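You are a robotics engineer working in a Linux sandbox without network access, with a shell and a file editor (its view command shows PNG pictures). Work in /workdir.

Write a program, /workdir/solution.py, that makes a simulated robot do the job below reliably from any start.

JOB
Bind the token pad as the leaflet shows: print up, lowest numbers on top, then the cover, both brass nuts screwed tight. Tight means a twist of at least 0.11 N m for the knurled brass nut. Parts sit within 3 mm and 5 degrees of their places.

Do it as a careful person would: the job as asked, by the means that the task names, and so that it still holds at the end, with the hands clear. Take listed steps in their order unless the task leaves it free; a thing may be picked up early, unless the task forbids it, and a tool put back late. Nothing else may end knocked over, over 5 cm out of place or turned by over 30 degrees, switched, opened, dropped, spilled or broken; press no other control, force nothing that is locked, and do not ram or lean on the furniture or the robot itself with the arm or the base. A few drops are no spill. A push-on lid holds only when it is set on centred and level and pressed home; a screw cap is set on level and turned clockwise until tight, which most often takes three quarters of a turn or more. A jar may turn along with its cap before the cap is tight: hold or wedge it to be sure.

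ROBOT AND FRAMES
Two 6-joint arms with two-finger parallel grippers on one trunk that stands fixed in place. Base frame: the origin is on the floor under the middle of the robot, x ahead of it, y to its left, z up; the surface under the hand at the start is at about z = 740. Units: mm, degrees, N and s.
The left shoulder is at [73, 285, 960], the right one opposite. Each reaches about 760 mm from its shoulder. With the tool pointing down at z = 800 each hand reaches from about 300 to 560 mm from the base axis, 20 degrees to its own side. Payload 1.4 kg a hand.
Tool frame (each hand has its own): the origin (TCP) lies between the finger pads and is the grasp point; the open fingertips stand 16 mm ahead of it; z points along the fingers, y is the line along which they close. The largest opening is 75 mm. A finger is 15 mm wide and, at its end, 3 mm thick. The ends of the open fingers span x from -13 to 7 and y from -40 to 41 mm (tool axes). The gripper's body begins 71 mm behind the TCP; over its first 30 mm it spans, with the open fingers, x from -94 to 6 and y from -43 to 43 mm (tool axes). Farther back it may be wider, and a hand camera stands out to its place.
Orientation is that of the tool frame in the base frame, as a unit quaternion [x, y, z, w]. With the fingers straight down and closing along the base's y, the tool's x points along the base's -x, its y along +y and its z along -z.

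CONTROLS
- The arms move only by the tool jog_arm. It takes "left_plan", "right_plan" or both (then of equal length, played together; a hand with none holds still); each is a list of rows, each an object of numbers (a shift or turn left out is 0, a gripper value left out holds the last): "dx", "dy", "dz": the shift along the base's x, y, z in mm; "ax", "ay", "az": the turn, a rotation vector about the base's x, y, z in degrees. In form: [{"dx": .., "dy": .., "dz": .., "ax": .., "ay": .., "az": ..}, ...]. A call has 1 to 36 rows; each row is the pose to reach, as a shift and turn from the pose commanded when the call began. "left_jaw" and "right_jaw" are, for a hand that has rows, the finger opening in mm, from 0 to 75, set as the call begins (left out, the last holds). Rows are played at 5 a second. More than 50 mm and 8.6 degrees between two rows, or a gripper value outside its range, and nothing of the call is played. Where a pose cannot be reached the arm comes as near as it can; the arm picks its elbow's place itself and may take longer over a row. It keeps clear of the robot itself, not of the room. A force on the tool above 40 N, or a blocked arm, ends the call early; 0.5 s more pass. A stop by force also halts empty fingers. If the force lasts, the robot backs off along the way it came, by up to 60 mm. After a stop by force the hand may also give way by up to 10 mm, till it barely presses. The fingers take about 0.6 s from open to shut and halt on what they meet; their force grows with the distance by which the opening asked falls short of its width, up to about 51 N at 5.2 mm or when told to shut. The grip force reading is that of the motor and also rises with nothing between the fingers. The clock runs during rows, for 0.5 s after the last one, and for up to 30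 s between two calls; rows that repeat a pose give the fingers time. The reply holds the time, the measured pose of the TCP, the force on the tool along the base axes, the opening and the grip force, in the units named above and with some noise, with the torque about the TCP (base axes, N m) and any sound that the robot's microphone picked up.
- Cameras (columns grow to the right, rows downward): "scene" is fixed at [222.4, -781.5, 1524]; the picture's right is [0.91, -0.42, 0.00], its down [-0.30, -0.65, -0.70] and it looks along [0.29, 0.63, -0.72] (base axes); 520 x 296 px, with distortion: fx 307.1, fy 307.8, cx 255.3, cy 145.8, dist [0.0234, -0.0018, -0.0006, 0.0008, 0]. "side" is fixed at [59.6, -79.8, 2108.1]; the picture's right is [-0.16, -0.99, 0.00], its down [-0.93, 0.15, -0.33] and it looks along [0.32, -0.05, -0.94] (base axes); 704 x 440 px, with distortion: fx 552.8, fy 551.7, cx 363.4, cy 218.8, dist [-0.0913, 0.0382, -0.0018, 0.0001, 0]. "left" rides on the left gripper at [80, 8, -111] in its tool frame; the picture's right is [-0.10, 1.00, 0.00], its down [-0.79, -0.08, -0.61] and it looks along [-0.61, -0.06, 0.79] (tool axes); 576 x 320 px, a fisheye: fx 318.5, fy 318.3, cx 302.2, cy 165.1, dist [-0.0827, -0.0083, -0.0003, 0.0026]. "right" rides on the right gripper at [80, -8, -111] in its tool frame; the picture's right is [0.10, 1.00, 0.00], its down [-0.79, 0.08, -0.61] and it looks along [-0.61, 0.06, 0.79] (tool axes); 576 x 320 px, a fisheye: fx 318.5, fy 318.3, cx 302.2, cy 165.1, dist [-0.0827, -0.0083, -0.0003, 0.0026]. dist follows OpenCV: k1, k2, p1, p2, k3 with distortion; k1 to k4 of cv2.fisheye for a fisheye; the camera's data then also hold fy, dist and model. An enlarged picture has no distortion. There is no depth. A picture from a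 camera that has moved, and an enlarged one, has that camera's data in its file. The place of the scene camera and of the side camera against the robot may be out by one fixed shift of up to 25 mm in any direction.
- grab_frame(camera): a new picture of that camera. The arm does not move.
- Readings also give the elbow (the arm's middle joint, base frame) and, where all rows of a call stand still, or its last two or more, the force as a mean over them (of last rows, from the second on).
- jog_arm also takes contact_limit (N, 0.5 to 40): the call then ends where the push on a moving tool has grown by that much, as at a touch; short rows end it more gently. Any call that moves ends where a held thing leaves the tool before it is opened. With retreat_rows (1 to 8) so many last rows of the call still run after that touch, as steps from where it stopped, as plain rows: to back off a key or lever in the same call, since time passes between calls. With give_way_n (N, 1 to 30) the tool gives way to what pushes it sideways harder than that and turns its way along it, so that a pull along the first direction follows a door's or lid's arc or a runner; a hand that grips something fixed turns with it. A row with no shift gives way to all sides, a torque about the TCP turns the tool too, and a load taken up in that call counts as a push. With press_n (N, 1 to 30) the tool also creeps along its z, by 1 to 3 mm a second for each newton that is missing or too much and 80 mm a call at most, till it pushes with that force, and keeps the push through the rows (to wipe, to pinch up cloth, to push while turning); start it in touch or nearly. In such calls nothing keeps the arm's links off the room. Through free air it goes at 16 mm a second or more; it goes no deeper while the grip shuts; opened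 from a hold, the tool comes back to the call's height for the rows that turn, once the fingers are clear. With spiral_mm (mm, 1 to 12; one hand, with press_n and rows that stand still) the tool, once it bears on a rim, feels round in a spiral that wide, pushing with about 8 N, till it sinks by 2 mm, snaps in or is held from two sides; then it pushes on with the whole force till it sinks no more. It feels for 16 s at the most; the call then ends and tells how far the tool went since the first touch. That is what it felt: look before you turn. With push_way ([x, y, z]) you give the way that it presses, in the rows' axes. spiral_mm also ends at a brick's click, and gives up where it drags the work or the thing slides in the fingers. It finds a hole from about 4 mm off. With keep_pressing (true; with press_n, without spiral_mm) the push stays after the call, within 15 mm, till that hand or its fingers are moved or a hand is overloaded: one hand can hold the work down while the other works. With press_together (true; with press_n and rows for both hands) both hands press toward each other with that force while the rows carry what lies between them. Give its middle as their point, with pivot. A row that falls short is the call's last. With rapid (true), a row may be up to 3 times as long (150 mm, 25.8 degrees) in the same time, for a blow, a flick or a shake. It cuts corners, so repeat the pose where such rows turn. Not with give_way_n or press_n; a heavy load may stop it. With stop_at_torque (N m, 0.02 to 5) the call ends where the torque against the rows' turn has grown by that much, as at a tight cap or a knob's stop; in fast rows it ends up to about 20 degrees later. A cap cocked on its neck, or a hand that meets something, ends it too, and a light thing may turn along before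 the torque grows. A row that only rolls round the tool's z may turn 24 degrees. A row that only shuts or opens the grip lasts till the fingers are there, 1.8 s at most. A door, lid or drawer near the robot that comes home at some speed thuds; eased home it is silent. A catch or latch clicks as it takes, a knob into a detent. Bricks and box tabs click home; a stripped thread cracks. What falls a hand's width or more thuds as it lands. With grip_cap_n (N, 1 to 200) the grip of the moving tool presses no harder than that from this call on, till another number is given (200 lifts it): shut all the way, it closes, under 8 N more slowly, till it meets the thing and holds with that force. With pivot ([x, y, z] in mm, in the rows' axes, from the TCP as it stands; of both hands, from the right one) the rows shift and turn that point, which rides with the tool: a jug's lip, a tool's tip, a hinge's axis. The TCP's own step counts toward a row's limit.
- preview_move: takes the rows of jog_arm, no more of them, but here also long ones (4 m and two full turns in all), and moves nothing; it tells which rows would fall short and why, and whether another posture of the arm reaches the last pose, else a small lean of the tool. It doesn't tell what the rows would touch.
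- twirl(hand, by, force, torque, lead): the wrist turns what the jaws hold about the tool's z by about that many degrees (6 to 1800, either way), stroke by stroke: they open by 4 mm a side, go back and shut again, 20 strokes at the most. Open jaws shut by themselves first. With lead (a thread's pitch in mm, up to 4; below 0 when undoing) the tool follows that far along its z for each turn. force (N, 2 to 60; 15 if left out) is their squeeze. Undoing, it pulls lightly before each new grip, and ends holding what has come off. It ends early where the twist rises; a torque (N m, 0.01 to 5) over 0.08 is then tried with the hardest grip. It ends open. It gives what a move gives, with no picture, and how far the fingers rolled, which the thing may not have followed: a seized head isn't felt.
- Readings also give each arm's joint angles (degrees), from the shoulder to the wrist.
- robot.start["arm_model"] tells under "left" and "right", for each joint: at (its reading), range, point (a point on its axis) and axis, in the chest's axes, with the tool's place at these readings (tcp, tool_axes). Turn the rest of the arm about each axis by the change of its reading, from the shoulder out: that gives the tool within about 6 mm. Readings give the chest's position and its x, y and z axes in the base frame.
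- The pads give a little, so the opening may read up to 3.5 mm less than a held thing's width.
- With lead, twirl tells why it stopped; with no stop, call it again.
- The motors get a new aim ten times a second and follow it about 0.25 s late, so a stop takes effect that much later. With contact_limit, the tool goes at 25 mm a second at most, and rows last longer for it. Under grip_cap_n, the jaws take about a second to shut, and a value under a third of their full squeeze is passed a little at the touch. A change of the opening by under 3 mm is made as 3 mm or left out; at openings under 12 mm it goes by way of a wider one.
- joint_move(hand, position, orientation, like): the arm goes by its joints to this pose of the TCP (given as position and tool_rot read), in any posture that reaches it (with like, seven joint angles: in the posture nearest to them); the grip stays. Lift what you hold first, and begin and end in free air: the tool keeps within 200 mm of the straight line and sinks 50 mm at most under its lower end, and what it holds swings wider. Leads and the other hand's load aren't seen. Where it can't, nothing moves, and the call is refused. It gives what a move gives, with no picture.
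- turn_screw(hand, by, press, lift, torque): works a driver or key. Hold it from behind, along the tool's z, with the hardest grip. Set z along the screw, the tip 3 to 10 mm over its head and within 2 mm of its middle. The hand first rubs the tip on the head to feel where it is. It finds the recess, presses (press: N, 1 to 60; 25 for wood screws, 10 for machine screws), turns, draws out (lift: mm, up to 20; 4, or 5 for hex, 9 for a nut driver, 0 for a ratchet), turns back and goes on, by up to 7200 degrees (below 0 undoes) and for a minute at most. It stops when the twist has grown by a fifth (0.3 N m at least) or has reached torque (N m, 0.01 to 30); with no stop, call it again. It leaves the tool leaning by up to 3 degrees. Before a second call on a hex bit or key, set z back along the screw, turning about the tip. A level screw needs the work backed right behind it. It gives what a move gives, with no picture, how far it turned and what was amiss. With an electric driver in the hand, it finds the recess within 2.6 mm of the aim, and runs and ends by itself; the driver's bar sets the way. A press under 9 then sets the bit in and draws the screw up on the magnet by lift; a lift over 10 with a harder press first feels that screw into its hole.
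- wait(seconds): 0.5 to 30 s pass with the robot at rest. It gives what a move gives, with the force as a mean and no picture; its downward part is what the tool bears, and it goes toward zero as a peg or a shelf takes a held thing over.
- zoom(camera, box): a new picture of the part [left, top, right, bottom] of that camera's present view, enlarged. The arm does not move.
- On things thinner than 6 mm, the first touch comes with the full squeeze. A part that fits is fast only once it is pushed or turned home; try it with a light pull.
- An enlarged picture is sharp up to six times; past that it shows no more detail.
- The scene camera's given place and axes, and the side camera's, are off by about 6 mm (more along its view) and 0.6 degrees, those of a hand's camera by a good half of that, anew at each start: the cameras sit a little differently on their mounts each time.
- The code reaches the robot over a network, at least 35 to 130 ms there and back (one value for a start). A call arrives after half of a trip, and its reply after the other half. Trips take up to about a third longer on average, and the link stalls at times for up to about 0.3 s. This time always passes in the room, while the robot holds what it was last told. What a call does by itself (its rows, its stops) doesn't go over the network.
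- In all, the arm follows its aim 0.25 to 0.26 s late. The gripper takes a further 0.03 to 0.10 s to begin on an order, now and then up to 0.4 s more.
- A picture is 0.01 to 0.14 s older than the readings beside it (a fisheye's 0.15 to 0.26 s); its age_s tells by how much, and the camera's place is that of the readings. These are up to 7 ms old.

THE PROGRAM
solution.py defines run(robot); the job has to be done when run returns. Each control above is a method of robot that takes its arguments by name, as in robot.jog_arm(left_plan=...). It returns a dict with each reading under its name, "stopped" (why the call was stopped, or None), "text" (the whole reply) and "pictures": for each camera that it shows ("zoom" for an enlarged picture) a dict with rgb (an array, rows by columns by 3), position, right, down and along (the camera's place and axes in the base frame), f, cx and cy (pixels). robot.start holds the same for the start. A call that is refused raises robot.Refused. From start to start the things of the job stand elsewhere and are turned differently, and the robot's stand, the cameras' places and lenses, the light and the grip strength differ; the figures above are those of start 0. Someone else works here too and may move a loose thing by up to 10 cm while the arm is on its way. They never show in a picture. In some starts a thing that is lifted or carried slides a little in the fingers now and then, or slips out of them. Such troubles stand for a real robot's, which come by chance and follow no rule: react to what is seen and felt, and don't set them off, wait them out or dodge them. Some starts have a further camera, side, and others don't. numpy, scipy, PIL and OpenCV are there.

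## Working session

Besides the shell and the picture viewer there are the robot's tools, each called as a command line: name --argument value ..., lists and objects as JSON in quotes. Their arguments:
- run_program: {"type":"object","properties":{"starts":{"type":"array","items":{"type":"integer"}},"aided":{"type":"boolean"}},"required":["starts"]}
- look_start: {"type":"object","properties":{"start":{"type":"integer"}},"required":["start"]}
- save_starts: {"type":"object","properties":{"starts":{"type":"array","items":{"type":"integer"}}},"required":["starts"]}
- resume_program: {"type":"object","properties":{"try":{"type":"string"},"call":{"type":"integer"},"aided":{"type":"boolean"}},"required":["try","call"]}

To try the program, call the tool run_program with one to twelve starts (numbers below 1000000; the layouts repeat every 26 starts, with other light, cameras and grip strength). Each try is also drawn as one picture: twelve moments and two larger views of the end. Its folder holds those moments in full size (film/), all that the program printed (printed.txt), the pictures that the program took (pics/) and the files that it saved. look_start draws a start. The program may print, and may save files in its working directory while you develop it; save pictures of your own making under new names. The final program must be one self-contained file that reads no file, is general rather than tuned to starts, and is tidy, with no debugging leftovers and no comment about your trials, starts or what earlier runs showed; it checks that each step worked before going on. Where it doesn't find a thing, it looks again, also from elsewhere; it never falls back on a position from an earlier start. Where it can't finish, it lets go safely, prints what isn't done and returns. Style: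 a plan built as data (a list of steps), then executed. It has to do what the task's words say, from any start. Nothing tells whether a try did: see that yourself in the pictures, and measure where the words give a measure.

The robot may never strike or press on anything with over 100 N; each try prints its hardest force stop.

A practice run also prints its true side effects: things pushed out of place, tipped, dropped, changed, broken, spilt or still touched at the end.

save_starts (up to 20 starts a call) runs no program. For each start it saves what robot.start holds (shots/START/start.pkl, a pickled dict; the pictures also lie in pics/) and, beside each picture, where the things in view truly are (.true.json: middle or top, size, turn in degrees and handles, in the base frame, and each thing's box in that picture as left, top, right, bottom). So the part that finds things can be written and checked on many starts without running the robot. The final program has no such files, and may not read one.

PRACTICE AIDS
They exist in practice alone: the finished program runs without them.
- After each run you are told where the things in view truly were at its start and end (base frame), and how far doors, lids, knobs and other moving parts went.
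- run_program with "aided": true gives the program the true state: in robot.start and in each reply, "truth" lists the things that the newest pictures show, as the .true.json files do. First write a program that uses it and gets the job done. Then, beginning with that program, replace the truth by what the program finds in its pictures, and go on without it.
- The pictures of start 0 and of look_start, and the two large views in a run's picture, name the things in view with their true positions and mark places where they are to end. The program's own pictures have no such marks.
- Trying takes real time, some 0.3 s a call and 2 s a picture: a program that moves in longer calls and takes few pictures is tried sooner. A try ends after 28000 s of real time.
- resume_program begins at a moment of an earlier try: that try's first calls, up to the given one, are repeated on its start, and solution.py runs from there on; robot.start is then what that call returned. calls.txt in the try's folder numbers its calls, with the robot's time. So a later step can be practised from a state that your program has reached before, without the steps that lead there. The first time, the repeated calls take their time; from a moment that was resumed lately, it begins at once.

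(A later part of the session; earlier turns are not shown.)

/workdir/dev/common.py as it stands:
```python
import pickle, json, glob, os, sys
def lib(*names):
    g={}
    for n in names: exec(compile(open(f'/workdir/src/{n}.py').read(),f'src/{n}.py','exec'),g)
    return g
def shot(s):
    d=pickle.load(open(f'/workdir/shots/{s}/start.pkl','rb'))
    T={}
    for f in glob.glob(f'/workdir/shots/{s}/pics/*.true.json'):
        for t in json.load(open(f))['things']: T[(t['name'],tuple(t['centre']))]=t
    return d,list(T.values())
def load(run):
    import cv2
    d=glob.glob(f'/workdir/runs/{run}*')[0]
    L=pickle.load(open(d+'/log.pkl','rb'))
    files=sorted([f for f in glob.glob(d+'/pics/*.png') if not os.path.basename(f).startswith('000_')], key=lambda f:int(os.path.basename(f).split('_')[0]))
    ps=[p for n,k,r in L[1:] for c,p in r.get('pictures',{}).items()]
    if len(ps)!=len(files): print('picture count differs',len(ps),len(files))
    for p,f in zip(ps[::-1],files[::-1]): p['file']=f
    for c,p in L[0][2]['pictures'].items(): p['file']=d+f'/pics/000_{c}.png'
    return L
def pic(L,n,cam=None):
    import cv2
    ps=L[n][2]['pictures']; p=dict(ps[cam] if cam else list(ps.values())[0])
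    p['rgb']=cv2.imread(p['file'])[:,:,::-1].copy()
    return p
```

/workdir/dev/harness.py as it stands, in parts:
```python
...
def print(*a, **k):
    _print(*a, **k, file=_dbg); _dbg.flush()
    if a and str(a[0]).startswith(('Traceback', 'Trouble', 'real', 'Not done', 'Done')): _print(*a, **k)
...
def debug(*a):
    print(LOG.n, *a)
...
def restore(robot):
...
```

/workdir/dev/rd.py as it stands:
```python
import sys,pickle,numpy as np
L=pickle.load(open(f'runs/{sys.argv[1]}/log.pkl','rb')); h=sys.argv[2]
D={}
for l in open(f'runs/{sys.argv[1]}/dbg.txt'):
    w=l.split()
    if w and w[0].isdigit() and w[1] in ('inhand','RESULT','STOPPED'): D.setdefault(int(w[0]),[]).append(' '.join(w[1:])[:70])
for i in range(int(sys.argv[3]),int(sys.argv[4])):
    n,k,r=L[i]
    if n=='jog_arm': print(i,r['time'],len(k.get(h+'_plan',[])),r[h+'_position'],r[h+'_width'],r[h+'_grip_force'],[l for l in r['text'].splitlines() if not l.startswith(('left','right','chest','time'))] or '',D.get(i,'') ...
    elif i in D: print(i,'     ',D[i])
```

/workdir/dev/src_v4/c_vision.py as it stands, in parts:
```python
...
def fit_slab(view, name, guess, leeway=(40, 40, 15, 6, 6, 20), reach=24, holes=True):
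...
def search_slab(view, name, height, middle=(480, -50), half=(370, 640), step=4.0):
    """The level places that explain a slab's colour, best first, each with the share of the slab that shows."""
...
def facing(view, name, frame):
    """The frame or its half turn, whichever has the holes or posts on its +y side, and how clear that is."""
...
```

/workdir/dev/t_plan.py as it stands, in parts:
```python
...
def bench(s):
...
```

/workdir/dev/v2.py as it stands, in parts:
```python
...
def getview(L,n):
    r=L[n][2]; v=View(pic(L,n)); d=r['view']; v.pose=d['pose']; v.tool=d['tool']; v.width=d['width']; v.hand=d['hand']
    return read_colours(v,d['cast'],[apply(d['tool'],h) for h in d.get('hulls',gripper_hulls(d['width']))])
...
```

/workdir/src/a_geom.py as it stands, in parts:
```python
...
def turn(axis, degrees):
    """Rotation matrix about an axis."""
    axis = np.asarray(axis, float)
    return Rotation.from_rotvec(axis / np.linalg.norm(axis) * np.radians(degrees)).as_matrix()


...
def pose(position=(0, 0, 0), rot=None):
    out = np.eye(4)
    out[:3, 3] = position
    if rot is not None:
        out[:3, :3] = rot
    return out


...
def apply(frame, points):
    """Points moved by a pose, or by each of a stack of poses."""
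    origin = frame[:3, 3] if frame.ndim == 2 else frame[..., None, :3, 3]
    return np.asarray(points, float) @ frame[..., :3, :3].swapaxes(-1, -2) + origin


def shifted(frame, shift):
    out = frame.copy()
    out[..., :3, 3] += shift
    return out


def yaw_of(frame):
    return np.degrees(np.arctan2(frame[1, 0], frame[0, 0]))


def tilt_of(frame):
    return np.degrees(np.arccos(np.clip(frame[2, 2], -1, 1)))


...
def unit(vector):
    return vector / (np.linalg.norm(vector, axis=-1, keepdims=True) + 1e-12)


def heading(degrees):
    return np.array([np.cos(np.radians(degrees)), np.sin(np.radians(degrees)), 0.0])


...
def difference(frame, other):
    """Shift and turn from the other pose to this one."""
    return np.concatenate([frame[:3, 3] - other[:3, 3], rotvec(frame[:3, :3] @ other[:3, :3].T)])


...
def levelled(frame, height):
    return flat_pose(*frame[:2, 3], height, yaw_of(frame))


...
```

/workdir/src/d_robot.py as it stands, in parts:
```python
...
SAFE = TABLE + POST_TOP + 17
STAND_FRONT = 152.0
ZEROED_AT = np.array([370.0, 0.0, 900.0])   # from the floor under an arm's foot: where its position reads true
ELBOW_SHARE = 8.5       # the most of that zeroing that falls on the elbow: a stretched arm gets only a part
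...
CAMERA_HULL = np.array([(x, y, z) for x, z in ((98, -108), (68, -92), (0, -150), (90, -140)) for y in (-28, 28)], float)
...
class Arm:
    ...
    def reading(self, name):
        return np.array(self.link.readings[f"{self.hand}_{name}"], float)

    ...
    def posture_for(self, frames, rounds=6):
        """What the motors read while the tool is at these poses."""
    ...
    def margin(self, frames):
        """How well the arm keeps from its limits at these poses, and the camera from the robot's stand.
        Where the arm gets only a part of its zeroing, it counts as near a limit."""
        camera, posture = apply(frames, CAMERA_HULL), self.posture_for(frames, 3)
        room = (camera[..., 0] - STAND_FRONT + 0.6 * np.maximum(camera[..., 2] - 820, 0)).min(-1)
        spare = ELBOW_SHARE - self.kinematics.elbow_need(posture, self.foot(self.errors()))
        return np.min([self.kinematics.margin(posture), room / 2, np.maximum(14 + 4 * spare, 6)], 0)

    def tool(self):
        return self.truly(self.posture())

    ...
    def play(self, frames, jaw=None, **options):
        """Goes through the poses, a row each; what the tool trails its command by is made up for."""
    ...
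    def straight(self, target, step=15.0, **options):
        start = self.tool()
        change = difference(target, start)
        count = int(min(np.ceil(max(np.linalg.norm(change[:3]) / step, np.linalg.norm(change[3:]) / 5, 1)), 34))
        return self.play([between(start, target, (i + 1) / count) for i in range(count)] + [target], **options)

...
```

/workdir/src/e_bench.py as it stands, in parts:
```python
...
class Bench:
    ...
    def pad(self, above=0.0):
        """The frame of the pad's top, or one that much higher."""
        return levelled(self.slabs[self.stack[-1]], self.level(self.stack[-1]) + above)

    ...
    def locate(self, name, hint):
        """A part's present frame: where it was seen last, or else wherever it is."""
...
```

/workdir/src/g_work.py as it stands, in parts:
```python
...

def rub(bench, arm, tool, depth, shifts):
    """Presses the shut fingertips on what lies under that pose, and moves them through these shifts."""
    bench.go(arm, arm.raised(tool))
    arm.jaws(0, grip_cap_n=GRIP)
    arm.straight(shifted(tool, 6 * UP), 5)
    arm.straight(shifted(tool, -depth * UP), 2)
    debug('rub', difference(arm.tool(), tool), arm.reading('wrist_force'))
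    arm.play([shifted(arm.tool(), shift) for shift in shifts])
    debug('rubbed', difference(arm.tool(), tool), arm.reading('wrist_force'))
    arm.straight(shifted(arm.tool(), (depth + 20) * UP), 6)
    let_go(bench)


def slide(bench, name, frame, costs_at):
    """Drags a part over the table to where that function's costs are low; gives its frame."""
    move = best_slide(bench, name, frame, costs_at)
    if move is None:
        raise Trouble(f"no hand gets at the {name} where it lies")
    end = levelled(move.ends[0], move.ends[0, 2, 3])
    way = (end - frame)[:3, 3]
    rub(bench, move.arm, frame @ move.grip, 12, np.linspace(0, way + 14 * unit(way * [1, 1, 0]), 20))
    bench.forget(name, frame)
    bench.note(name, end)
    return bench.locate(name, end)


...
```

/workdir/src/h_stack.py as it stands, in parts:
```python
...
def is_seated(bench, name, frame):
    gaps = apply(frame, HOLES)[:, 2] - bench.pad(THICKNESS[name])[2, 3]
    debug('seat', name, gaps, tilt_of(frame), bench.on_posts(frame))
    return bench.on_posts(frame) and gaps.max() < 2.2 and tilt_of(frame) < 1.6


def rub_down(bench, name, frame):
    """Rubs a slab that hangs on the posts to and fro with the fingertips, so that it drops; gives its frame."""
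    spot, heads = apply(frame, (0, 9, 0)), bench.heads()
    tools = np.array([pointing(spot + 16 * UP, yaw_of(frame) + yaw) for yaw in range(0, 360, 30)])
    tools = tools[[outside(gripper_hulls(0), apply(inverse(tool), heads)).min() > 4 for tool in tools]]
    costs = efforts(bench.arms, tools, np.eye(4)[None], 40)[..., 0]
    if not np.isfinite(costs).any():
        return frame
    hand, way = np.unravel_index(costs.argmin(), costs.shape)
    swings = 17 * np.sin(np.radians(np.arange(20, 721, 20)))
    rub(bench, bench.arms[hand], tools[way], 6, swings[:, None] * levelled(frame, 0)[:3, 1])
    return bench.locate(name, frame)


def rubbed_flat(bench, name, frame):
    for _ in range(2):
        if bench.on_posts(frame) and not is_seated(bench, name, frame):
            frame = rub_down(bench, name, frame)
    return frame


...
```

```bash
cd /workdir && cp -r src dev/src_v5 && python3 - <<'E'
import re
def sub(f,a,b):
    s=open(f).read(); assert s.count(a)==1,(f,a,s.count(a)); open(f,'w').write(s.replace(a,b))
sub('src/d_robot.py','''STAND_FRONT = 152.0
''','''STAND_EDGE = np.array([178.0, 858.0])       # x and z of the robot's stand, which the hands keep clear of
BULGES, BULGE_RADII = np.array([(-50.0, 0, -76), (80, 0, -115)]), np.array([55.0, 10.0])    # gripper body, camera
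''')
sub('src/d_robot.py','''        """How well the arm keeps from its limits at these poses, and the camera from the robot's stand.
        Where the arm gets only a part of its zeroing, it counts as near a limit."""
        camera, posture = apply(frames, CAMERA_HULL), self.posture_for(frames, 3)
        room = (camera[..., 0] - STAND_FRONT + 0.6 * np.maximum(camera[..., 2] - 820, 0)).min(-1)
''','''        """How well the arm keeps from its limits at these poses, and the hand from the robot's stand.
        Where the arm gets only a part of its zeroing, it counts as near a limit."""
        beyond, posture = np.maximum(apply(frames, BULGES)[..., ::2] - STAND_EDGE, 0), self.posture_for(frames, 3)
        room = (np.linalg.norm(beyond, axis=-1) - BULGE_RADII).min(-1)
''')
sub('src/g_work.py','''def rub(bench, arm, tool, depth, shifts):
    """Presses the shut fingertips on what lies under that pose, and moves them through these shifts."""
''','''def drag(arm, shift):
    """Moves the tool by that much, adding what friction swallows."""
    start, length = arm.tool(), np.linalg.norm(shift)
    for step in (length + 5, 7, 7, 7, 7):
        if (arm.tool() - start)[:3, 3] @ unit(shift) < length:
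            arm.straight(shifted(arm.tool(), step * unit(shift)), 4)
    debug('drag', shift, (arm.tool() - start)[:3, 3], arm.reading('wrist_force'))


def rub(bench, arm, tool, depth, shifts):
    """Presses the shut fingertips on what lies under that pose, and moves them by one shift after the other."""
''')
sub('src/g_work.py','''    arm.play([shifted(arm.tool(), shift) for shift in shifts])
    debug('rubbed', difference(arm.tool(), tool), arm.reading('wrist_force'))
''','''    for shift in shifts:
        drag(arm, shift)
''')
sub('src/g_work.py','''    way = (end - frame)[:3, 3]
    rub(bench, move.arm, frame @ move.grip, 12, np.linspace(0, way + 14 * unit(way * [1, 1, 0]), 20))
''','''    rub(bench, move.arm, frame @ move.grip, 12, [(end - frame)[:3, 3]])
''')
sub('src/h_stack.py','''    swings = 17 * np.sin(np.radians(np.arange(20, 721, 20)))
    rub(bench, bench.arms[hand], tools[way], 6, swings[:, None] * levelled(frame, 0)[:3, 1])
''','''    rub(bench, bench.arms[hand], tools[way], 6, [3 * heading(yaw_of(frame) + yaw) for yaw in (90, 270, 0, 180, 90, 270)])
''')
E
cat > dev/x21.py <<'E'


def run(robot):
    b = restore(robot)
    b.slabs.pop('cover', None)
    frame = b.locate('cover', b.pad(3))
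    is_seated(b, 'cover', frame)
    frame = rubbed_flat(b, 'cover', frame)
    is_seated(b, 'cover', frame)
E
./rs.sh 047_start38 pink5 dev/x21.py; sed -n 360,368p runs/047_start38/calls.txt | cut -c1-150
```

```text
runs/047_start38/ck_pink5.pkl call 301
360 564.8 s jog_arm
361 566.2 s jog_arm
362 568.3 s jog_arm
363 569.7 s jog_arm
364 570.9 s jog_arm
365 572.0 s wait
366 572.1 s zoom
367 574.6 s jog_arm
368 579.8 s jog_arm
```

resume_program --try "047_start38" --call 366

```text
start 38: the program ran to its end; ended at 641 s after 33 calls; force stops 0; side effects: none; picture: runs/049_start38/film.png
truly, at the start (base frame, mm): back board middle [336.0, 1.0, 767.0], turned 27.0 degrees; blue token wad middle [597.0, 194.0, 745.0], turned -41.0 degrees; green token wad middle [425.0, -122.0, 745.0], turned -169.0 degrees; yellow token wad middle [402.0, 300.0, 745.0], turned 76.0 degrees; pink token wad middle [609.0, -202.0, 745.0], turned 81.0 degrees; red pad cover middle [602.0, 26.0, 755.0], turned -79.0 degrees; knurled brass nut middle [516.0, 16.0, 745.0], turned -52.0 degrees; knurled brass nut middle [543.0, -395.0, 745.0], turned -86.0 degrees; cover rest middle [602.0, 26.0, 747.0], turned -79.0 degrees
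truly, at the end (base frame, mm): back board middle [333.0, -7.0, 767.0], turned 27.0 degrees; blue token wad middle [333.0, -7.0, 749.0], turned 27.0 degrees; green token wad middle [333.0, -7.0, 759.0], turned 27.0 degrees; yellow token wad middle [333.0, -8.0, 769.0], turned 27.0 degrees; pink token wad middle [333.0, -7.0, 779.0], turned 27.0 degrees; red pad cover middle [332.0, -8.0, 785.0], turned 27.0 degrees; knurled brass nut middle [516.0, 16.0, 745.0], turned -52.0 degrees; knurled brass nut middle [543.0, -395.0, 745.0], turned -86.0 degrees; cover rest middle [602.0, 26.0, 747.0], turned -79.0 degrees
real 89 calls 33
```

```bash
cd /workdir && grep -v " cal " runs/049_start38/dbg.txt | cut -c1-150 | head -30
```

```text
4 fit right cover True [1.   1.   1.   0.95 0.31 0.56] [332.26 -11.03 789.59] 27.25 tilt 3.7 [0.96 1.  ]
4 seat cover [4.45 3.51] 3.704140488098099 True
4 seat cover [4.45 3.51] 3.704140488098099 True
9 rub [-0.18 -1.47 -1.14 -0.08 -0.05 -0.17] [1.3 0.1 3.2]
12 drag [-1.37  2.67  0.  ] [-0.23  4.79  0.12] [ 1.1 -2.3  2.3]
15 drag [ 1.37 -2.67  0.  ] [-0.08 -3.9  -0.13] [-1.1  3.2  2.5]
17 drag [2.67 1.37 0.  ] [ 7.74  4.83 -1.84] [-1.9 -0.1  0.9]
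19 drag [-2.67 -1.37  0.  ] [-3.38 -3.39 -0.09] [2.6 0.1 3. ]
22 drag [-1.37  2.67  0.  ] [-3.83  7.35  0.02] [-0.8  1.2  1.5]
26 drag [ 1.37 -2.67  0.  ] [-0.22 -5.62  0.04] [-1.6  3.5  3.4]
33 fit right cover True [1.   1.   1.   0.89 0.56 0.62] [331.63 -11.51 788.19] 27.4 tilt 0.63 [0.89 1.  ]
33 seat cover [1.91 0.91] 0.5937588673738576 True
33 seat cover [1.91 0.91] 0.5937588673738576 True
real 89 calls 33
```

```bash
cd /workdir && grep -n -B12 -A12 "yellow slipped" runs/047_start45/dbg.txt | grep -v " cal " | cut -c1-150 | head -40; cat dev/v2.py | head -30
```

```text
188-239 shut [ 1.01 -0.44 -1.12  0.08 -0.38 -0.19] 53.5 16.5
189-243 fit left yellow True [0.96 1.   0.64 0.66 1.   1.  ] [403.99 311.85 826.99] -73.73 tilt 0.42 []
190-243 inhand [ 0.23  0.77 -0.05 -0.   -0.01 -0.14]
191-246 fit left yellow True [1.   1.   0.68 0.68 1.   1.  ] [482.54  46.06 819.94] 60.02 tilt 1.34 []
192-246 inhand [-0.5  -0.22 -2.71  0.01 -0.89 -0.1 ]
193-247 round [361.95  48.09 795.  ] tilt 0.0 score 0.83 found 1.0 err 0.069
194-248 round [414.36 137.99 795.  ] tilt 0.0 score 0.87 found 1.0 err 0.042
195-248 posts 104.06405287995082 [ 1.48 -1.76  0.09]
196-251 round [361.72  47.84 795.09] tilt 0.0 score 0.87 found 1.0 err 0.048
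197-251 close [-0.28 -0.21 -0.  ] [ 20.12 -20.3    4.15] [-0.11  0.31 -0.95]
198-252 settle True [ 1.18 -0.26  1.4   0.93 -0.1   1.27]
199-253 settle False [-0.07 -0.6  -0.27 -0.17 -0.55 -0.24]
200:Trouble: the yellow slipped from the left hand
201-258 fit left yellow False [0.   0.21 0.   0.93 0.   0.  ] [419.92  89.83 749.28] 59.22 tilt 0.95 [0.54 0.  ]
202-260 fit left yellow False [0.   0.12 0.   0.95 0.   0.  ] [419.87  89.09 749.41] 61.15 tilt 1.94 [0.54 0.11]
203-263 fit left yellow False [0.17 0.42 0.   0.89 0.19 0.19] [415.71  71.27 739.74] 62.01 tilt 6.2 [0.53 0.31]
204-265 fit left yellow False [0.17 0.38 0.   0.91 0.19 0.  ] [415.51  70.53 738.24] 63.3 tilt 5.98 [0.53 0.28]
205-268 fit left yellow False [0.71 0.08 0.   0.86 0.   0.  ] [416.18  74.09 740.66] 61.6 tilt 2.7 [0.51 0.44]
206-270 fit left yellow False [0.58 0.12 0.   0.86 0.   0.  ] [410.55  77.67 750.51] 61.95 tilt 3.05 [0.52 0.47]
207-293 fit right yellow False [0.12 0.12 0.98 0.02 0.06 0.31] [443.54 125.   713.12] -121.36 tilt 4.61 [0.66 0.28]
208-297 fit right yellow True [0.04 0.08 1.   1.   0.06 0.06] [437.37 133.04 721.54] 59.97 tilt 5.2 [0.79 0.  ]
209-301 fit right yellow True [0.12 0.08 0.86 0.95 0.25 0.12] [403.84  92.46 782.87] -119.98 tilt 0.48 [0.91 0.03]
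210-Trouble: the yellow is nowhere to be seen
211-327 fit right yellow False [0.12 0.04 0.86 0.   0.25 0.19] [447.29 134.08 717.47] -121.86 tilt 5.6 [0.69 0.14]
212-331 fit right yellow True [0.17 0.04 0.98 1.   0.06 0.06] [436.22 132.06 723.67] -120.02 tilt 6.1 [0.79 0.14]
from common import *; from draw import *
import cv2, numpy as np
G=lib('a_geom','b_cam','c_vision'); globals().update(G)
def getview(L,n):
    r=L[n][2]; v=View(pic(L,n)); d=r['view']; v.pose=d['pose']; v.tool=d['tool']; v.width=d['width']; v.hand=d['hand']
    return read_colours(v,d['cast'],[apply(d['tool'],h) for h in d.get('hulls',gripper_hulls(d['width']))])
if __name__=='__main__':
    run,cols,sc,g=sys.argv[1],int(sys.argv[2]),float(sys.argv[3]),float(sys.argv[4])
    L=load(run); ims=[]
    ns=[n for n,(a,k,r) in enumerate(L) if n and r.get('view')]
    sel=[]
    for a in sys.argv[5:]:
        if a=='wide': sel+=[n for n in ns if L[n][1]['box'][2]-L[n][1]['box'][0]>440]
        elif '-' in a: lo,hi=map(int,a.split('-')); sel+=[n for n in ns if lo<=n<=hi]
        else: sel.append(int(a))
    for n in sel or ns:
        v=getview(L,n); im=(255*(v.rgb[:,:,::-1]/255.)**(1/g)).astype(np.uint8).copy()
        for name,F in L[n][2].get('fits',[]): draw_fit(G,v,name,v.pose@F,im)
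        for P in L[n][2].get('marks',[]):
            for p in P: cv2.circle(im,(int(p[0]*16),int(p[1]*16)),12,(255,0,255),-1,cv2.LINE_AA,4)
        cv2.putText(im,str(n),(4,26),0,1.0,(0,255,255),2); ims.append(im)
    tile(ims,cols,'/workdir/dev/t.png',sc)
```

```bash
cd /workdir/dev && python3 v2.py 047_start45 3 0.6 1.3 246 251 258 263 268 301; python3 rd.py 047_start45 left 251 257 2>&1 | cut -c1-200 || true
```

```text
Traceback (most recent call last):
  File "/workdir/dev/rd.py", line 2, in <module>
    L=pickle.load(open(f'runs/{sys.argv[1]}/log.pkl','rb')); h=sys.argv[2]
                  ~~~~^^^^^^^^^^^^^^^^^^^^^^^^^^^^^^^^^^^^
FileNotFoundError: [Errno 2] No such file or directory: 'runs/047_start45/log.pkl'
```

View /workdir/dev/t.png

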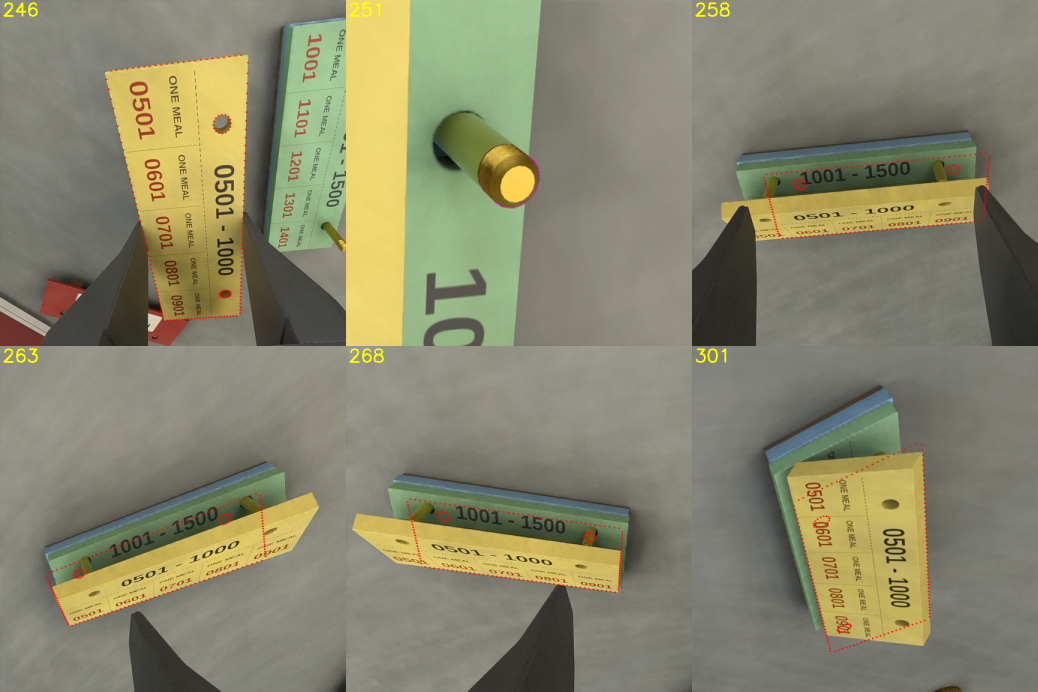

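```bash
cd /workdir && python3 - <<'E'
import glob,re,numpy as np
for d in sorted(glob.glob('runs/03[0-9]_start*')+glob.glob('runs/04[0-7]_start*')):
    try: L=open(d+'/dbg.txt').read().splitlines()
    except: continue
    ev=[];k=0;name=''
    for l in L:
        if ' move ' in l: name=l.split()[2]
        if ' shut ' in l: k=0
        if ' inhand ' in l:
            v=np.array(l.split('[')[1].split(']')[0].split(),float); k+=1
            if np.linalg.norm(v[:3])>(2.5 if k==1 else 1.8) or np.linalg.norm(v[3:5])>3: ev.append(f"{l.split()[0]}:{name}#{k}{np.round(v,1).tolist()}".replace(' ',''))
        if 'slipped' in l or 'slid to' in l or 'sit well' in l: ev.append('<'+' '.join(l.split()[2:4])+'>')
    if any(e[0]=='<' or '#1' not in e for e in ev): print(d[5:], ' '.join(ev)[:420])
E
```

```text
032_start0 108:blue#2[-0.6,-0.4,-3.4,0.1,-0.1,-0.1] 132:blue#2[0.4,-0.1,-3.7,0.4,0.1,0.0] 154:blue#6[0.3,0.0,-4.9,0.0,-0.3,-0.0] <blue slipped>
032_start11 <blue slipped> 122:blue#1[4.9,-8.3,-0.2,0.2,-0.3,3.9] 149:blue#2[-0.2,0.3,-3.8,-0.0,-0.8,0.0] 274:blue#27[0.1,0.2,-3.2,-0.1,-0.4,-0.1] <blue slipped>
032_start12 262:blue#31[0.0,-0.1,-1.5,0.5,4.8,-0.2]
032_start14 176:blue#12[-0.1,-0.0,-3.9,-0.1,1.2,-0.0] <blue slipped> 218:blue#1[-10.4,9.7,-9.5,-1.1,1.9,-0.4] 308:blue#14[-0.4,-0.0,-5.2,-0.0,0.8,-0.2] 330:blue#18[-0.5,0.2,-3.8,-0.1,-0.1,-0.0] <blue slipped>
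033_start0 101:board#1[-0.3,2.6,0.1,0.3,0.2,-0.0] 210:green#3[0.5,0.4,-4.0,-0.0,0.8,-0.0] <pink slipped> <pink slipped> 350:cover#1[-11.4,-0.0,0.0,0.2,0.1,-6.6] 488:nut#3[-0.3,0.6,3.2,0.0,-0.0,-0.0] <nut doesn't>
033_start11 107:blue#1[-10.9,-9.6,-4.8,5.9,-5.5,-5.7] <blue slipped> 129:blue#1[5.5,-8.8,-0.3,0.3,-0.2,4.0] <blue slipped> <nut doesn't> 468:nut#1[0.2,-0.1,-3.5,0.0,0.0,-0.0] <nut doesn't> <nut slipped> <nut slipped>
033_start4 104:blue#1[8.0,1.0,-0.2,0.2,-0.1,3.5] 336:cover#1[-6.2,0.6,0.4,-0.3,-0.1,3.3] <cover has> <nut doesn't>
033_start5 <cover has> <cover has> <cover has> <cover has> <cover has> <cover has> <nut doesn't>
033_start8 206:yellow#1[-0.7,-2.4,0.3,-0.1,-0.1,-0.3] <nut doesn't>
038_start0 102:board#1[-0.3,2.7,0.3,-0.3,0.2,0.1] <board slipped> <blue slipped> <blue slipped> 244:green#5[-0.1,0.1,-2.9,-0.2,0.8,-0.0] 364:cover#1[-12.1,-0.8,0.5,0.2,0.2,-3.3]
038_start11 107:blue#1[-2.8,-2.8,-6.1,1.2,-5.4,-14.7] 183:green#3[-0.2,-0.1,-4.9,-0.2,-2.0,0.2] <yellow slipped> 287:yellow#2[0.0,-0.1,-5.6,-0.2,-1.1,0.1] 373:cover#2[1.6,0.1,-1.6,0.3,-2.9,-0.1] 484:nut#3[0.2,-0.8,-2.4,0.0,0.1,0.1]
038_start13 <blue slipped> <pink slipped> 344:pink#2[0.1,0.0,-4.8,-0.0,1.2,-0.1] 376:cover#1[-8.8,-0.5,-0.1,0.5,0.1,-4.5]
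040_start27 375:cover#1[-1.4,-1.3,2.5,0.1,0.1,-0.8] 378:cover#2[3.0,-1.2,2.7,-1.1,-3.2,-1.8]
040_start36 279:pink#2[-0.1,0.2,-6.1,-0.5,1.1,0.1] <cover slipped> <cover slipped>
040_start41 305:pink#4[-0.5,0.1,0.3,0.2,-4.9,0.3] 329:cover#1[-21.8,20.0,-6.3,2.0,-5.4,-7.6]
040_start43 <green slipped> 229:green#1[0.4,0.9,-3.6,0.1,2.3,-0.0]
040_start44 270:yellow#4[0.3,-0.1,0.0,-0.0,3.1,-0.0]
040_start46 <blue slipped> 142:blue#1[16.9,2.7,-0.1,-0.3,0.3,7.6] <blue slipped> 185:blue#2[0.3,-0.4,-5.7,-0.2,1.4,-0.2] 324:pink#2[1.1,0.1,-5.1,0.1,6.9,-0.2] 357:cover#1[-14.9,1.6,0.1,0.5,0.2,-8.2] 361:cover#2[-1.4,0.3,-1.2,-0.8,-2.1,-0.1]
042_start47 59:blue#4[0.5,-0.4,-0.2,0.1,-6.2,0.3]
047_start30 118:blue#1[14.6,5.8,-0.4,0.2,-0.1,8.2] 298:yellow#4[0.2,-0.2,-0.3,1.2,2.9,-0.0] 364:cover#1[-11.6,7.1,0.2,-0.8,-0.1,-4.7] 386:cover#1[-0.7,3.1,-0.2,0.1,0.3,-0.4]
047_start32 109:board#1[-1.2,-2.0,1.0,0.4,0.3,0.4] 184:green#1[-2.7,2.3,1.5,-0.3,-0.1,0.6] 188:green#2[1.7,-1.7,-0.4,0.0,0.0,-0.2] 290:pink#2[0.1,2.4,-0.4,-0.0,0.1,0.4] 308:pink#3[-0.1,-2.2,0.8,-0.0,-0.0,-0.3] 374:cover#1[-8.9,12.2,-0.3,0.1,-0.1,-1.4]
047_start38 247:pink#1[8.2,-2.0,0.1,0.1,0.1,-3.5] 459:cover#4[0.9,-0.0,4.7,10.2,0.2,-1.6] 465:cover#5[-0.2,0.7,2.1,-0.6,-0.0,0.1] 502:cover#8[0.8,0.1,7.7,20.0,1.7,-0.4] 536:cover#1[4.5,3.3,-7.8,-3.4,7.5,-13.1]
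047_start45 <board slipped> 129:blue#1[0.2,0.3,-7.0,-0.0,-0.8,-0.0] 246:yellow#2[-0.5,-0.2,-2.7,0.0,-0.9,-0.1] <yellow slipped>
047_start50 173:blue#4[-0.3,0.2,-4.1,-0.3,0.6,0.1] 287:pink#2[0.1,0.0,-4.9,-0.0,0.5,-0.1] 328:cover#1[-10.3,1.0,0.2,0.1,0.2,-3.6]
```

```bash
cd /workdir && sed -n 250,382p src/c_vision.py; cat dev/common.py | head -40
```

```text
    nuts = []
    for label in range(1, count):
        ray = view.ray(centres[label])
        if stats[label, cv2.CC_STAT_AREA] < 30 or ray[2] > -0.15:
            continue
        middle = view.pose[:3, 3] + ray * (TABLE + NUT_HEIGHT / 2 - view.pose[2, 3]) / ray[2]
        frame = pose(middle + NUT_HEIGHT / 2 * UP)
        blob, body = labels == label, silhouette(view, apply(frame, nut_points()))
        wide, near = (silhouette(view, apply(frame, nut_points(border))) for border in (9, 3))
        around = view.hsv[wide & ~near]
        if (blob & body).sum() > 0.55 * (blob | body).sum() and 200 < middle[0] < 790 and abs(middle[1]) < 680:
            if np.mean((around[:, 1] < 0.3) & (around[:, 2] < 1.45)) > 0.55:
                nuts.append(frame)
    return nuts


def brassiness(view):
    hue, saturation = view.hsv[..., 0], view.hsv[..., 1]
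    return np.clip((saturation - 0.48) / 0.28, 0, 1) * np.clip((24 - abs(hue - 40)) / 8, 0, 1)


def revolved(profile):
    """Points of a round body, from the radii and depths of its rings."""
    return np.vstack([radius * ring(48) - depth * UP for radius, depth in profile])


def round_outline(view, frame, profile, shafted):
    """The body's outermost points for all directions of the picture, but for those toward its shaft."""
    points, normals = revolved(profile), ring(48)[:, :2]
    if shafted:
        top, below = view.project(apply(frame, [[0, 0, 0], [0, 0, -10]]))
        normals = normals[normals @ unit(below - top) < 0.1]
    pixels = view.project(apply(frame, points))
    outermost = (pixels @ normals.T).argmax(0)
    return points[outermost], pixels[outermost], normals


def fit_round(view, guess, profile, leeway, shafted=False):
    """The frame (middle of the top) of a brass post's head or of a nut, or None where it doesn't show."""
    brass, leeway = brassiness(view), np.array(leeway, float)
    middle, beside = view.project([guess[:3, 3], guess[:3, 3] + view.pose[:3, 0]])
    scale = np.linalg.norm(beside - middle)
    centred = copy.copy(view)
    centred.centre = view.centre - middle + np.array(brass.shape[::-1]) // 2
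    body = silhouette(centred, apply(guess, revolved(profile)))
    band = silhouette(centred, apply(guess, revolved([(r + 2.5, d + 2 * e) for r, d in profile for e in (-1, 1)])))
    if shafted:
        band &= ~silhouette(centred, apply(guess, revolved([(POST_RADIUS + 0.7, 3), (POST_RADIUS + 0.7, 50)])))
    band &= ~body
    pattern = (body / max(body.sum(), 1) - band / max(band.sum(), 1)).astype(np.float32)
    score = cv2.filter2D(brass, -1, pattern, borderType=cv2.BORDER_CONSTANT)
    if score.max() < 0.35:
        return None
    peak = np.array(np.unravel_index(score.argmax(), score.shape)[::-1])
    ray = view.ray(peak)
    frame = pose(view.pose[:3, 3] + ray * (guess[2, 3] - view.pose[2, 3]) / ray[2], guess[:3, :3])
    for reach in (2.0, 1.0, 0.6, 0.4):
        points, pixels, normals = round_outline(view, frame, profile, shafted)
        offsets, found = mask_edges(view, brass, pixels, normals, int(reach * scale) + 2, 0.25)
        if not shafted and reach < 1:
            rim = NUT_BORE * ring(24)
            at, inward = image_normals(view, frame, rim, -ring(24))
            shift, seen = colour_edges(view, at, inward, 0.8 * scale)
            points, pixels, normals = np.vstack([points, rim]), np.vstack([pixels, at]), np.vstack([normals, inward])
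            offsets, found = np.append(offsets, shift), np.append(found, seen)
        targets = pixels + normals * offsets[:, None]
        frame, errors, _ = adjust(view, frame, points[found], normals[found], targets[found], guess, leeway,
                                  0.3 * reach * scale)
    debug_round(view, frame, targets[found], score.max(), found.mean(), errors / scale)
    tolerance, share = (0.3, 0.5) if shafted else (0.45, 0.33)
    return frame if (abs(errors) < tolerance * scale).sum() > share * len(points) else None


def fit_nut(view, guess, normal=UP):
    """The frame of a nut near the guess, or None. Its size tells its distance but roughly, so it is moved
    along the line of sight toward the plane with that normal in which the guess lies."""
    frame = fit_round(view, guess, NUT_PROFILE, (30, 30, 10, 0.05, 0.05, 0.05))
    if frame is None or abs(frame[2, 3] - guess[2, 3]) > 14:
        return None
    sight = frame[:3, 3] - view.pose[:3, 3]
    slope, gap = unit(sight) @ normal, (guess - frame)[:3, 3] @ normal
    return shifted(frame, unit(sight) * gap * slope / (slope ** 2 + 35 ** 2 / (sight @ sight)))


def search_pad(view, pad):
    """The rough frames of the nuts on the pad, loose or on its posts."""
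    grid = apply(pad, table_grid((0, 0), (LENGTH / 2 + 14, WIDTH / 2 + 14), 1.0, NUT_HEIGHT + 2))
    radii = np.hypot(*np.mgrid[-10:11, -10:11])
    face = ((radii > 4) & (radii < 10)).astype(np.float32)
    score = cv2.filter2D(sample(brassiness(view), view.project(grid)), -1, face / face.sum())
    nuts = []
    while score.max() > 0.6:
        peak = grid[np.unravel_index(score.argmax(), score.shape)]
        nuts.append(pose(peak))
        score[np.linalg.norm(grid - peak, axis=2) < 21] = 0
    return nuts


def facing(view, name, frame):
    """The frame or its half turn, whichever has the holes or posts on its +y side, and how clear that is."""
    scores = []
    for side in (frame, frame @ HALF_TURN):
        if name == "board":
            points = HOLES[:, None] + np.linspace(6, POST_TOP - 5, 16)[:, None] * UP
            pixels = view.project(apply(side, points))
            hsv = sample(view.hsv, pixels.round())
            marks = coloured(hsv, "brass") & (hsv[..., 1] > 0.58)
        else:
            pixels = view.project(apply(side, HOLES[:, None] + np.vstack([ring(6) * 1.0, ring(12) * 2.3])))
            paper = np.median(sample(view.smooth, view.project(apply(side, HOLES[:, None] + ring(24) * 6.5))), 1)
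            change = np.linalg.norm(sample(view.smooth, pixels) - paper[:, None], axis=2)
            marks = change > 0.22 * np.linalg.norm(paper, axis=1)[:, None]
        seen = view.shows(pixels) & (sample(view.free, pixels) > 0)
        scores.append((marks & seen).sum() / seen.sum() if seen.sum() > 8 else 0.5)
    return (frame if scores[0] >= scores[1] else frame @ HALF_TURN), abs(scores[0] - scores[1])


def fingertip(view, tip):
    """The pixel of the fingertip that is expected at this frame's origin, or None where it isn't clear."""
    middle, ahead, beside = view.project(apply(tip, [[0, 0, 0], [0, 0, 1], [0, 1, 0]]))
    across = beside - middle
    onward = across[::-1] * [1, -1]
    onward *= np.sign(onward @ (ahead - middle))
    a, b = np.meshgrid(np.arange(-18, 18, 0.1), np.arange(-22, 14, 0.1))
    pixels = middle + a[..., None] * across + b[..., None] * onward
    value = sample(view.smooth, pixels).max(2)
    dark = (value < (np.percentile(value[:60], 15) + np.percentile(value, 65)) / 2).astype(np.uint8)
    labels = cv2.connectedComponents(cv2.morphologyEx(dark, cv2.MORPH_OPEN, np.ones((5, 5), np.uint8)))[1]
    if not labels[0].any():
        return None
    finger = labels == np.bincount(labels[0][labels[0] > 0]).argmax()
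    cap = finger & (b > b[finger].max() - 2.0)
    return pixels[cap].mean(0) if 450 < cap.sum() < 850 else None
import pickle, json, glob, os, sys
def lib(*names):
    g={}
    for n in names: exec(compile(open(f'/workdir/src/{n}.py').read(),f'src/{n}.py','exec'),g)
    return g
def shot(s):
    d=pickle.load(open(f'/workdir/shots/{s}/start.pkl','rb'))
    T={}
    for f in glob.glob(f'/workdir/shots/{s}/pics/*.true.json'):
        for t in json.load(open(f))['things']: T[(t['name'],tuple(t['centre']))]=t
    return d,list(T.values())
def load(run):
    import cv2
    d=glob.glob(f'/workdir/runs/{run}*')[0]
    L=pickle.load(open(d+'/log.pkl','rb'))
    files=sorted([f for f in glob.glob(d+'/pics/*.png') if not os.path.basename(f).startswith('000_')], key=lambda f:int(os.path.basename(f).split('_')[0]))
    ps=[p for n,k,r in L[1:] for c,p in r.get('pictures',{}).items()]
    if len(ps)!=len(files): print('picture count differs',len(ps),len(files))
    for p,f in zip(ps[::-1],files[::-1]): p['file']=f
    for c,p in L[0][2]['pictures'].items(): p['file']=d+f'/pics/000_{c}.png'
    return L
def pic(L,n,cam=None):
    import cv2
    ps=L[n][2]['pictures']; p=dict(ps[cam] if cam else list(ps.values())[0])
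    p['rgb']=cv2.imread(p['file'])[:,:,::-1].copy()
    return p
```

```bash
cd /workdir/dev && cat > t_lean.py <<'E'
from v2 import *
import time
np.set_printoptions(suppress=True, precision=1, linewidth=190)
L=load('047_start45')
for n in (258,260,263,265,268,270,293,297,301,327,331):
    v=getview(L,n); name='yellow'; t=time.time(); res=[]
    for rise,lean in ((0,0),(35,0),(35,30),(35,-30)):
        places=search_slab(v,name,750+rise,(410,85),(170,170))
        if not places: continue
        g=places[0][0]@pose(rot=turn((1,0,0),lean))
        fit=fit_slab(v,name,g,(60,60,30,20,12,20),48)
        frame,clarity=facing(v,name,fit.frame)
        fit=fit_slab(v,name,frame,(60,60,30,20,12,20),12)
        frame,clarity=facing(v,name,fit.frame)
        res.append(f"{rise},{lean}: {int(fit.good)} {fit.support[:4].sum():.1f} {fit.support[4:].sum():.1f} c{clarity:.1f} {fit.frame[:3,3].round()} t{tilt_of(fit.frame):.0f}")
    print(n,round(time.time()-t,1),' | '.join(res))
E
python3 t_lean.py
```

```text
258 0.3 0,0: 0 1.1 0.6 c0.1 [428.  55. 736.] t32
260 0.3 0,0: 1 2.1 0.6 c0.2 [441.  61. 726.] t33
263 0.4 0,0: 1 3.0 0.8 c0.0 [418.  73. 759.] t36 | 35,0: 0 1.3 0.0 c0.3 [383.  92. 800.] t10 | 35,30: 1 3.9 2.0 c0.5 [404.  84. 790.] t39 | 35,-30: 0 1.2 0.0 c0.1 [386.  92. 786.] t28
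265 0.4 0,0: 1 3.0 0.8 c0.0 [421.  71. 753.] t36 | 35,0: 0 1.4 0.0 c0.2 [383.  92. 800.] t10 | 35,30: 1 3.9 2.0 c0.5 [404.  84. 790.] t39 | 35,-30: 0 1.2 0.0 c0.1 [385.  93. 788.] t24
268 0.4 0,0: 0 1.6 0.0 c0.4 [416.  74. 741.] t2 | 35,0: 0 1.4 0.0 c0.2 [381.  97. 802.] t3 | 35,30: 1 3.7 2.0 c0.5 [404.  84. 789.] t38 | 35,-30: 0 0.2 0.1 c0.4 [405.  82. 771.] t33
270 0.4 0,0: 1 1.7 0.1 c0.4 [420.  71. 737.] t5 | 35,0: 0 1.3 0.0 c0.1 [381.  97. 804.] t6 | 35,30: 1 3.6 1.9 c0.5 [404.  84. 789.] t38 | 35,-30: 0 0.2 0.1 c0.2 [400.  86. 780.] t28
293 0.4 0,0: 1 3.6 1.6 c0.5 [403.  83. 790.] t39 | 35,0: 1 3.6 1.6 c0.5 [403.  83. 790.] t39 | 35,30: 1 3.6 1.6 c0.5 [403.  83. 790.] t39 | 35,-30: 0 1.0 0.1 c0.1 [394.  69. 798.] t29
297 0.4 0,0: 1 2.2 0.2 c0.3 [438. 134. 722.] t11 | 35,0: 1 3.9 1.8 c0.5 [404.  83. 789.] t39 | 35,30: 1 3.9 1.9 c0.5 [404.  83. 789.] t39 | 35,-30: 0 1.1 0.1 c0.1 [398.  89. 776.] t51
301 0.4 0,0: 0 1.1 0.5 c0.2 [404.  94. 781.] t0 | 35,0: 1 2.0 0.2 c0.2 [402.  89. 784.] t1 | 35,30: 1 3.8 1.9 c0.6 [404.  83. 789.] t39 | 35,-30: 0 1.0 0.1 c0.3 [386.  60. 807.] t26
327 0.4 0,0: 1 3.4 1.4 c0.5 [404.  83. 790.] t39 | 35,0: 1 3.4 1.5 c0.5 [404.  83. 790.] t39 | 35,30: 1 3.4 1.5 c0.5 [404.  83. 790.] t39 | 35,-30: 0 0.9 0.2 c0.1 [405.  82. 787.] t28
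331 0.4 0,0: 1 2.0 0.4 c0.2 [437. 133. 724.] t7 | 35,0: 1 3.9 1.8 c0.5 [404.  83. 790.] t39 | 35,30: 1 3.9 1.8 c0.5 [404.  83. 790.] t39 | 35,-30: 0 1.2 0.2 c0.1 [410. 105. 757.] t45
```

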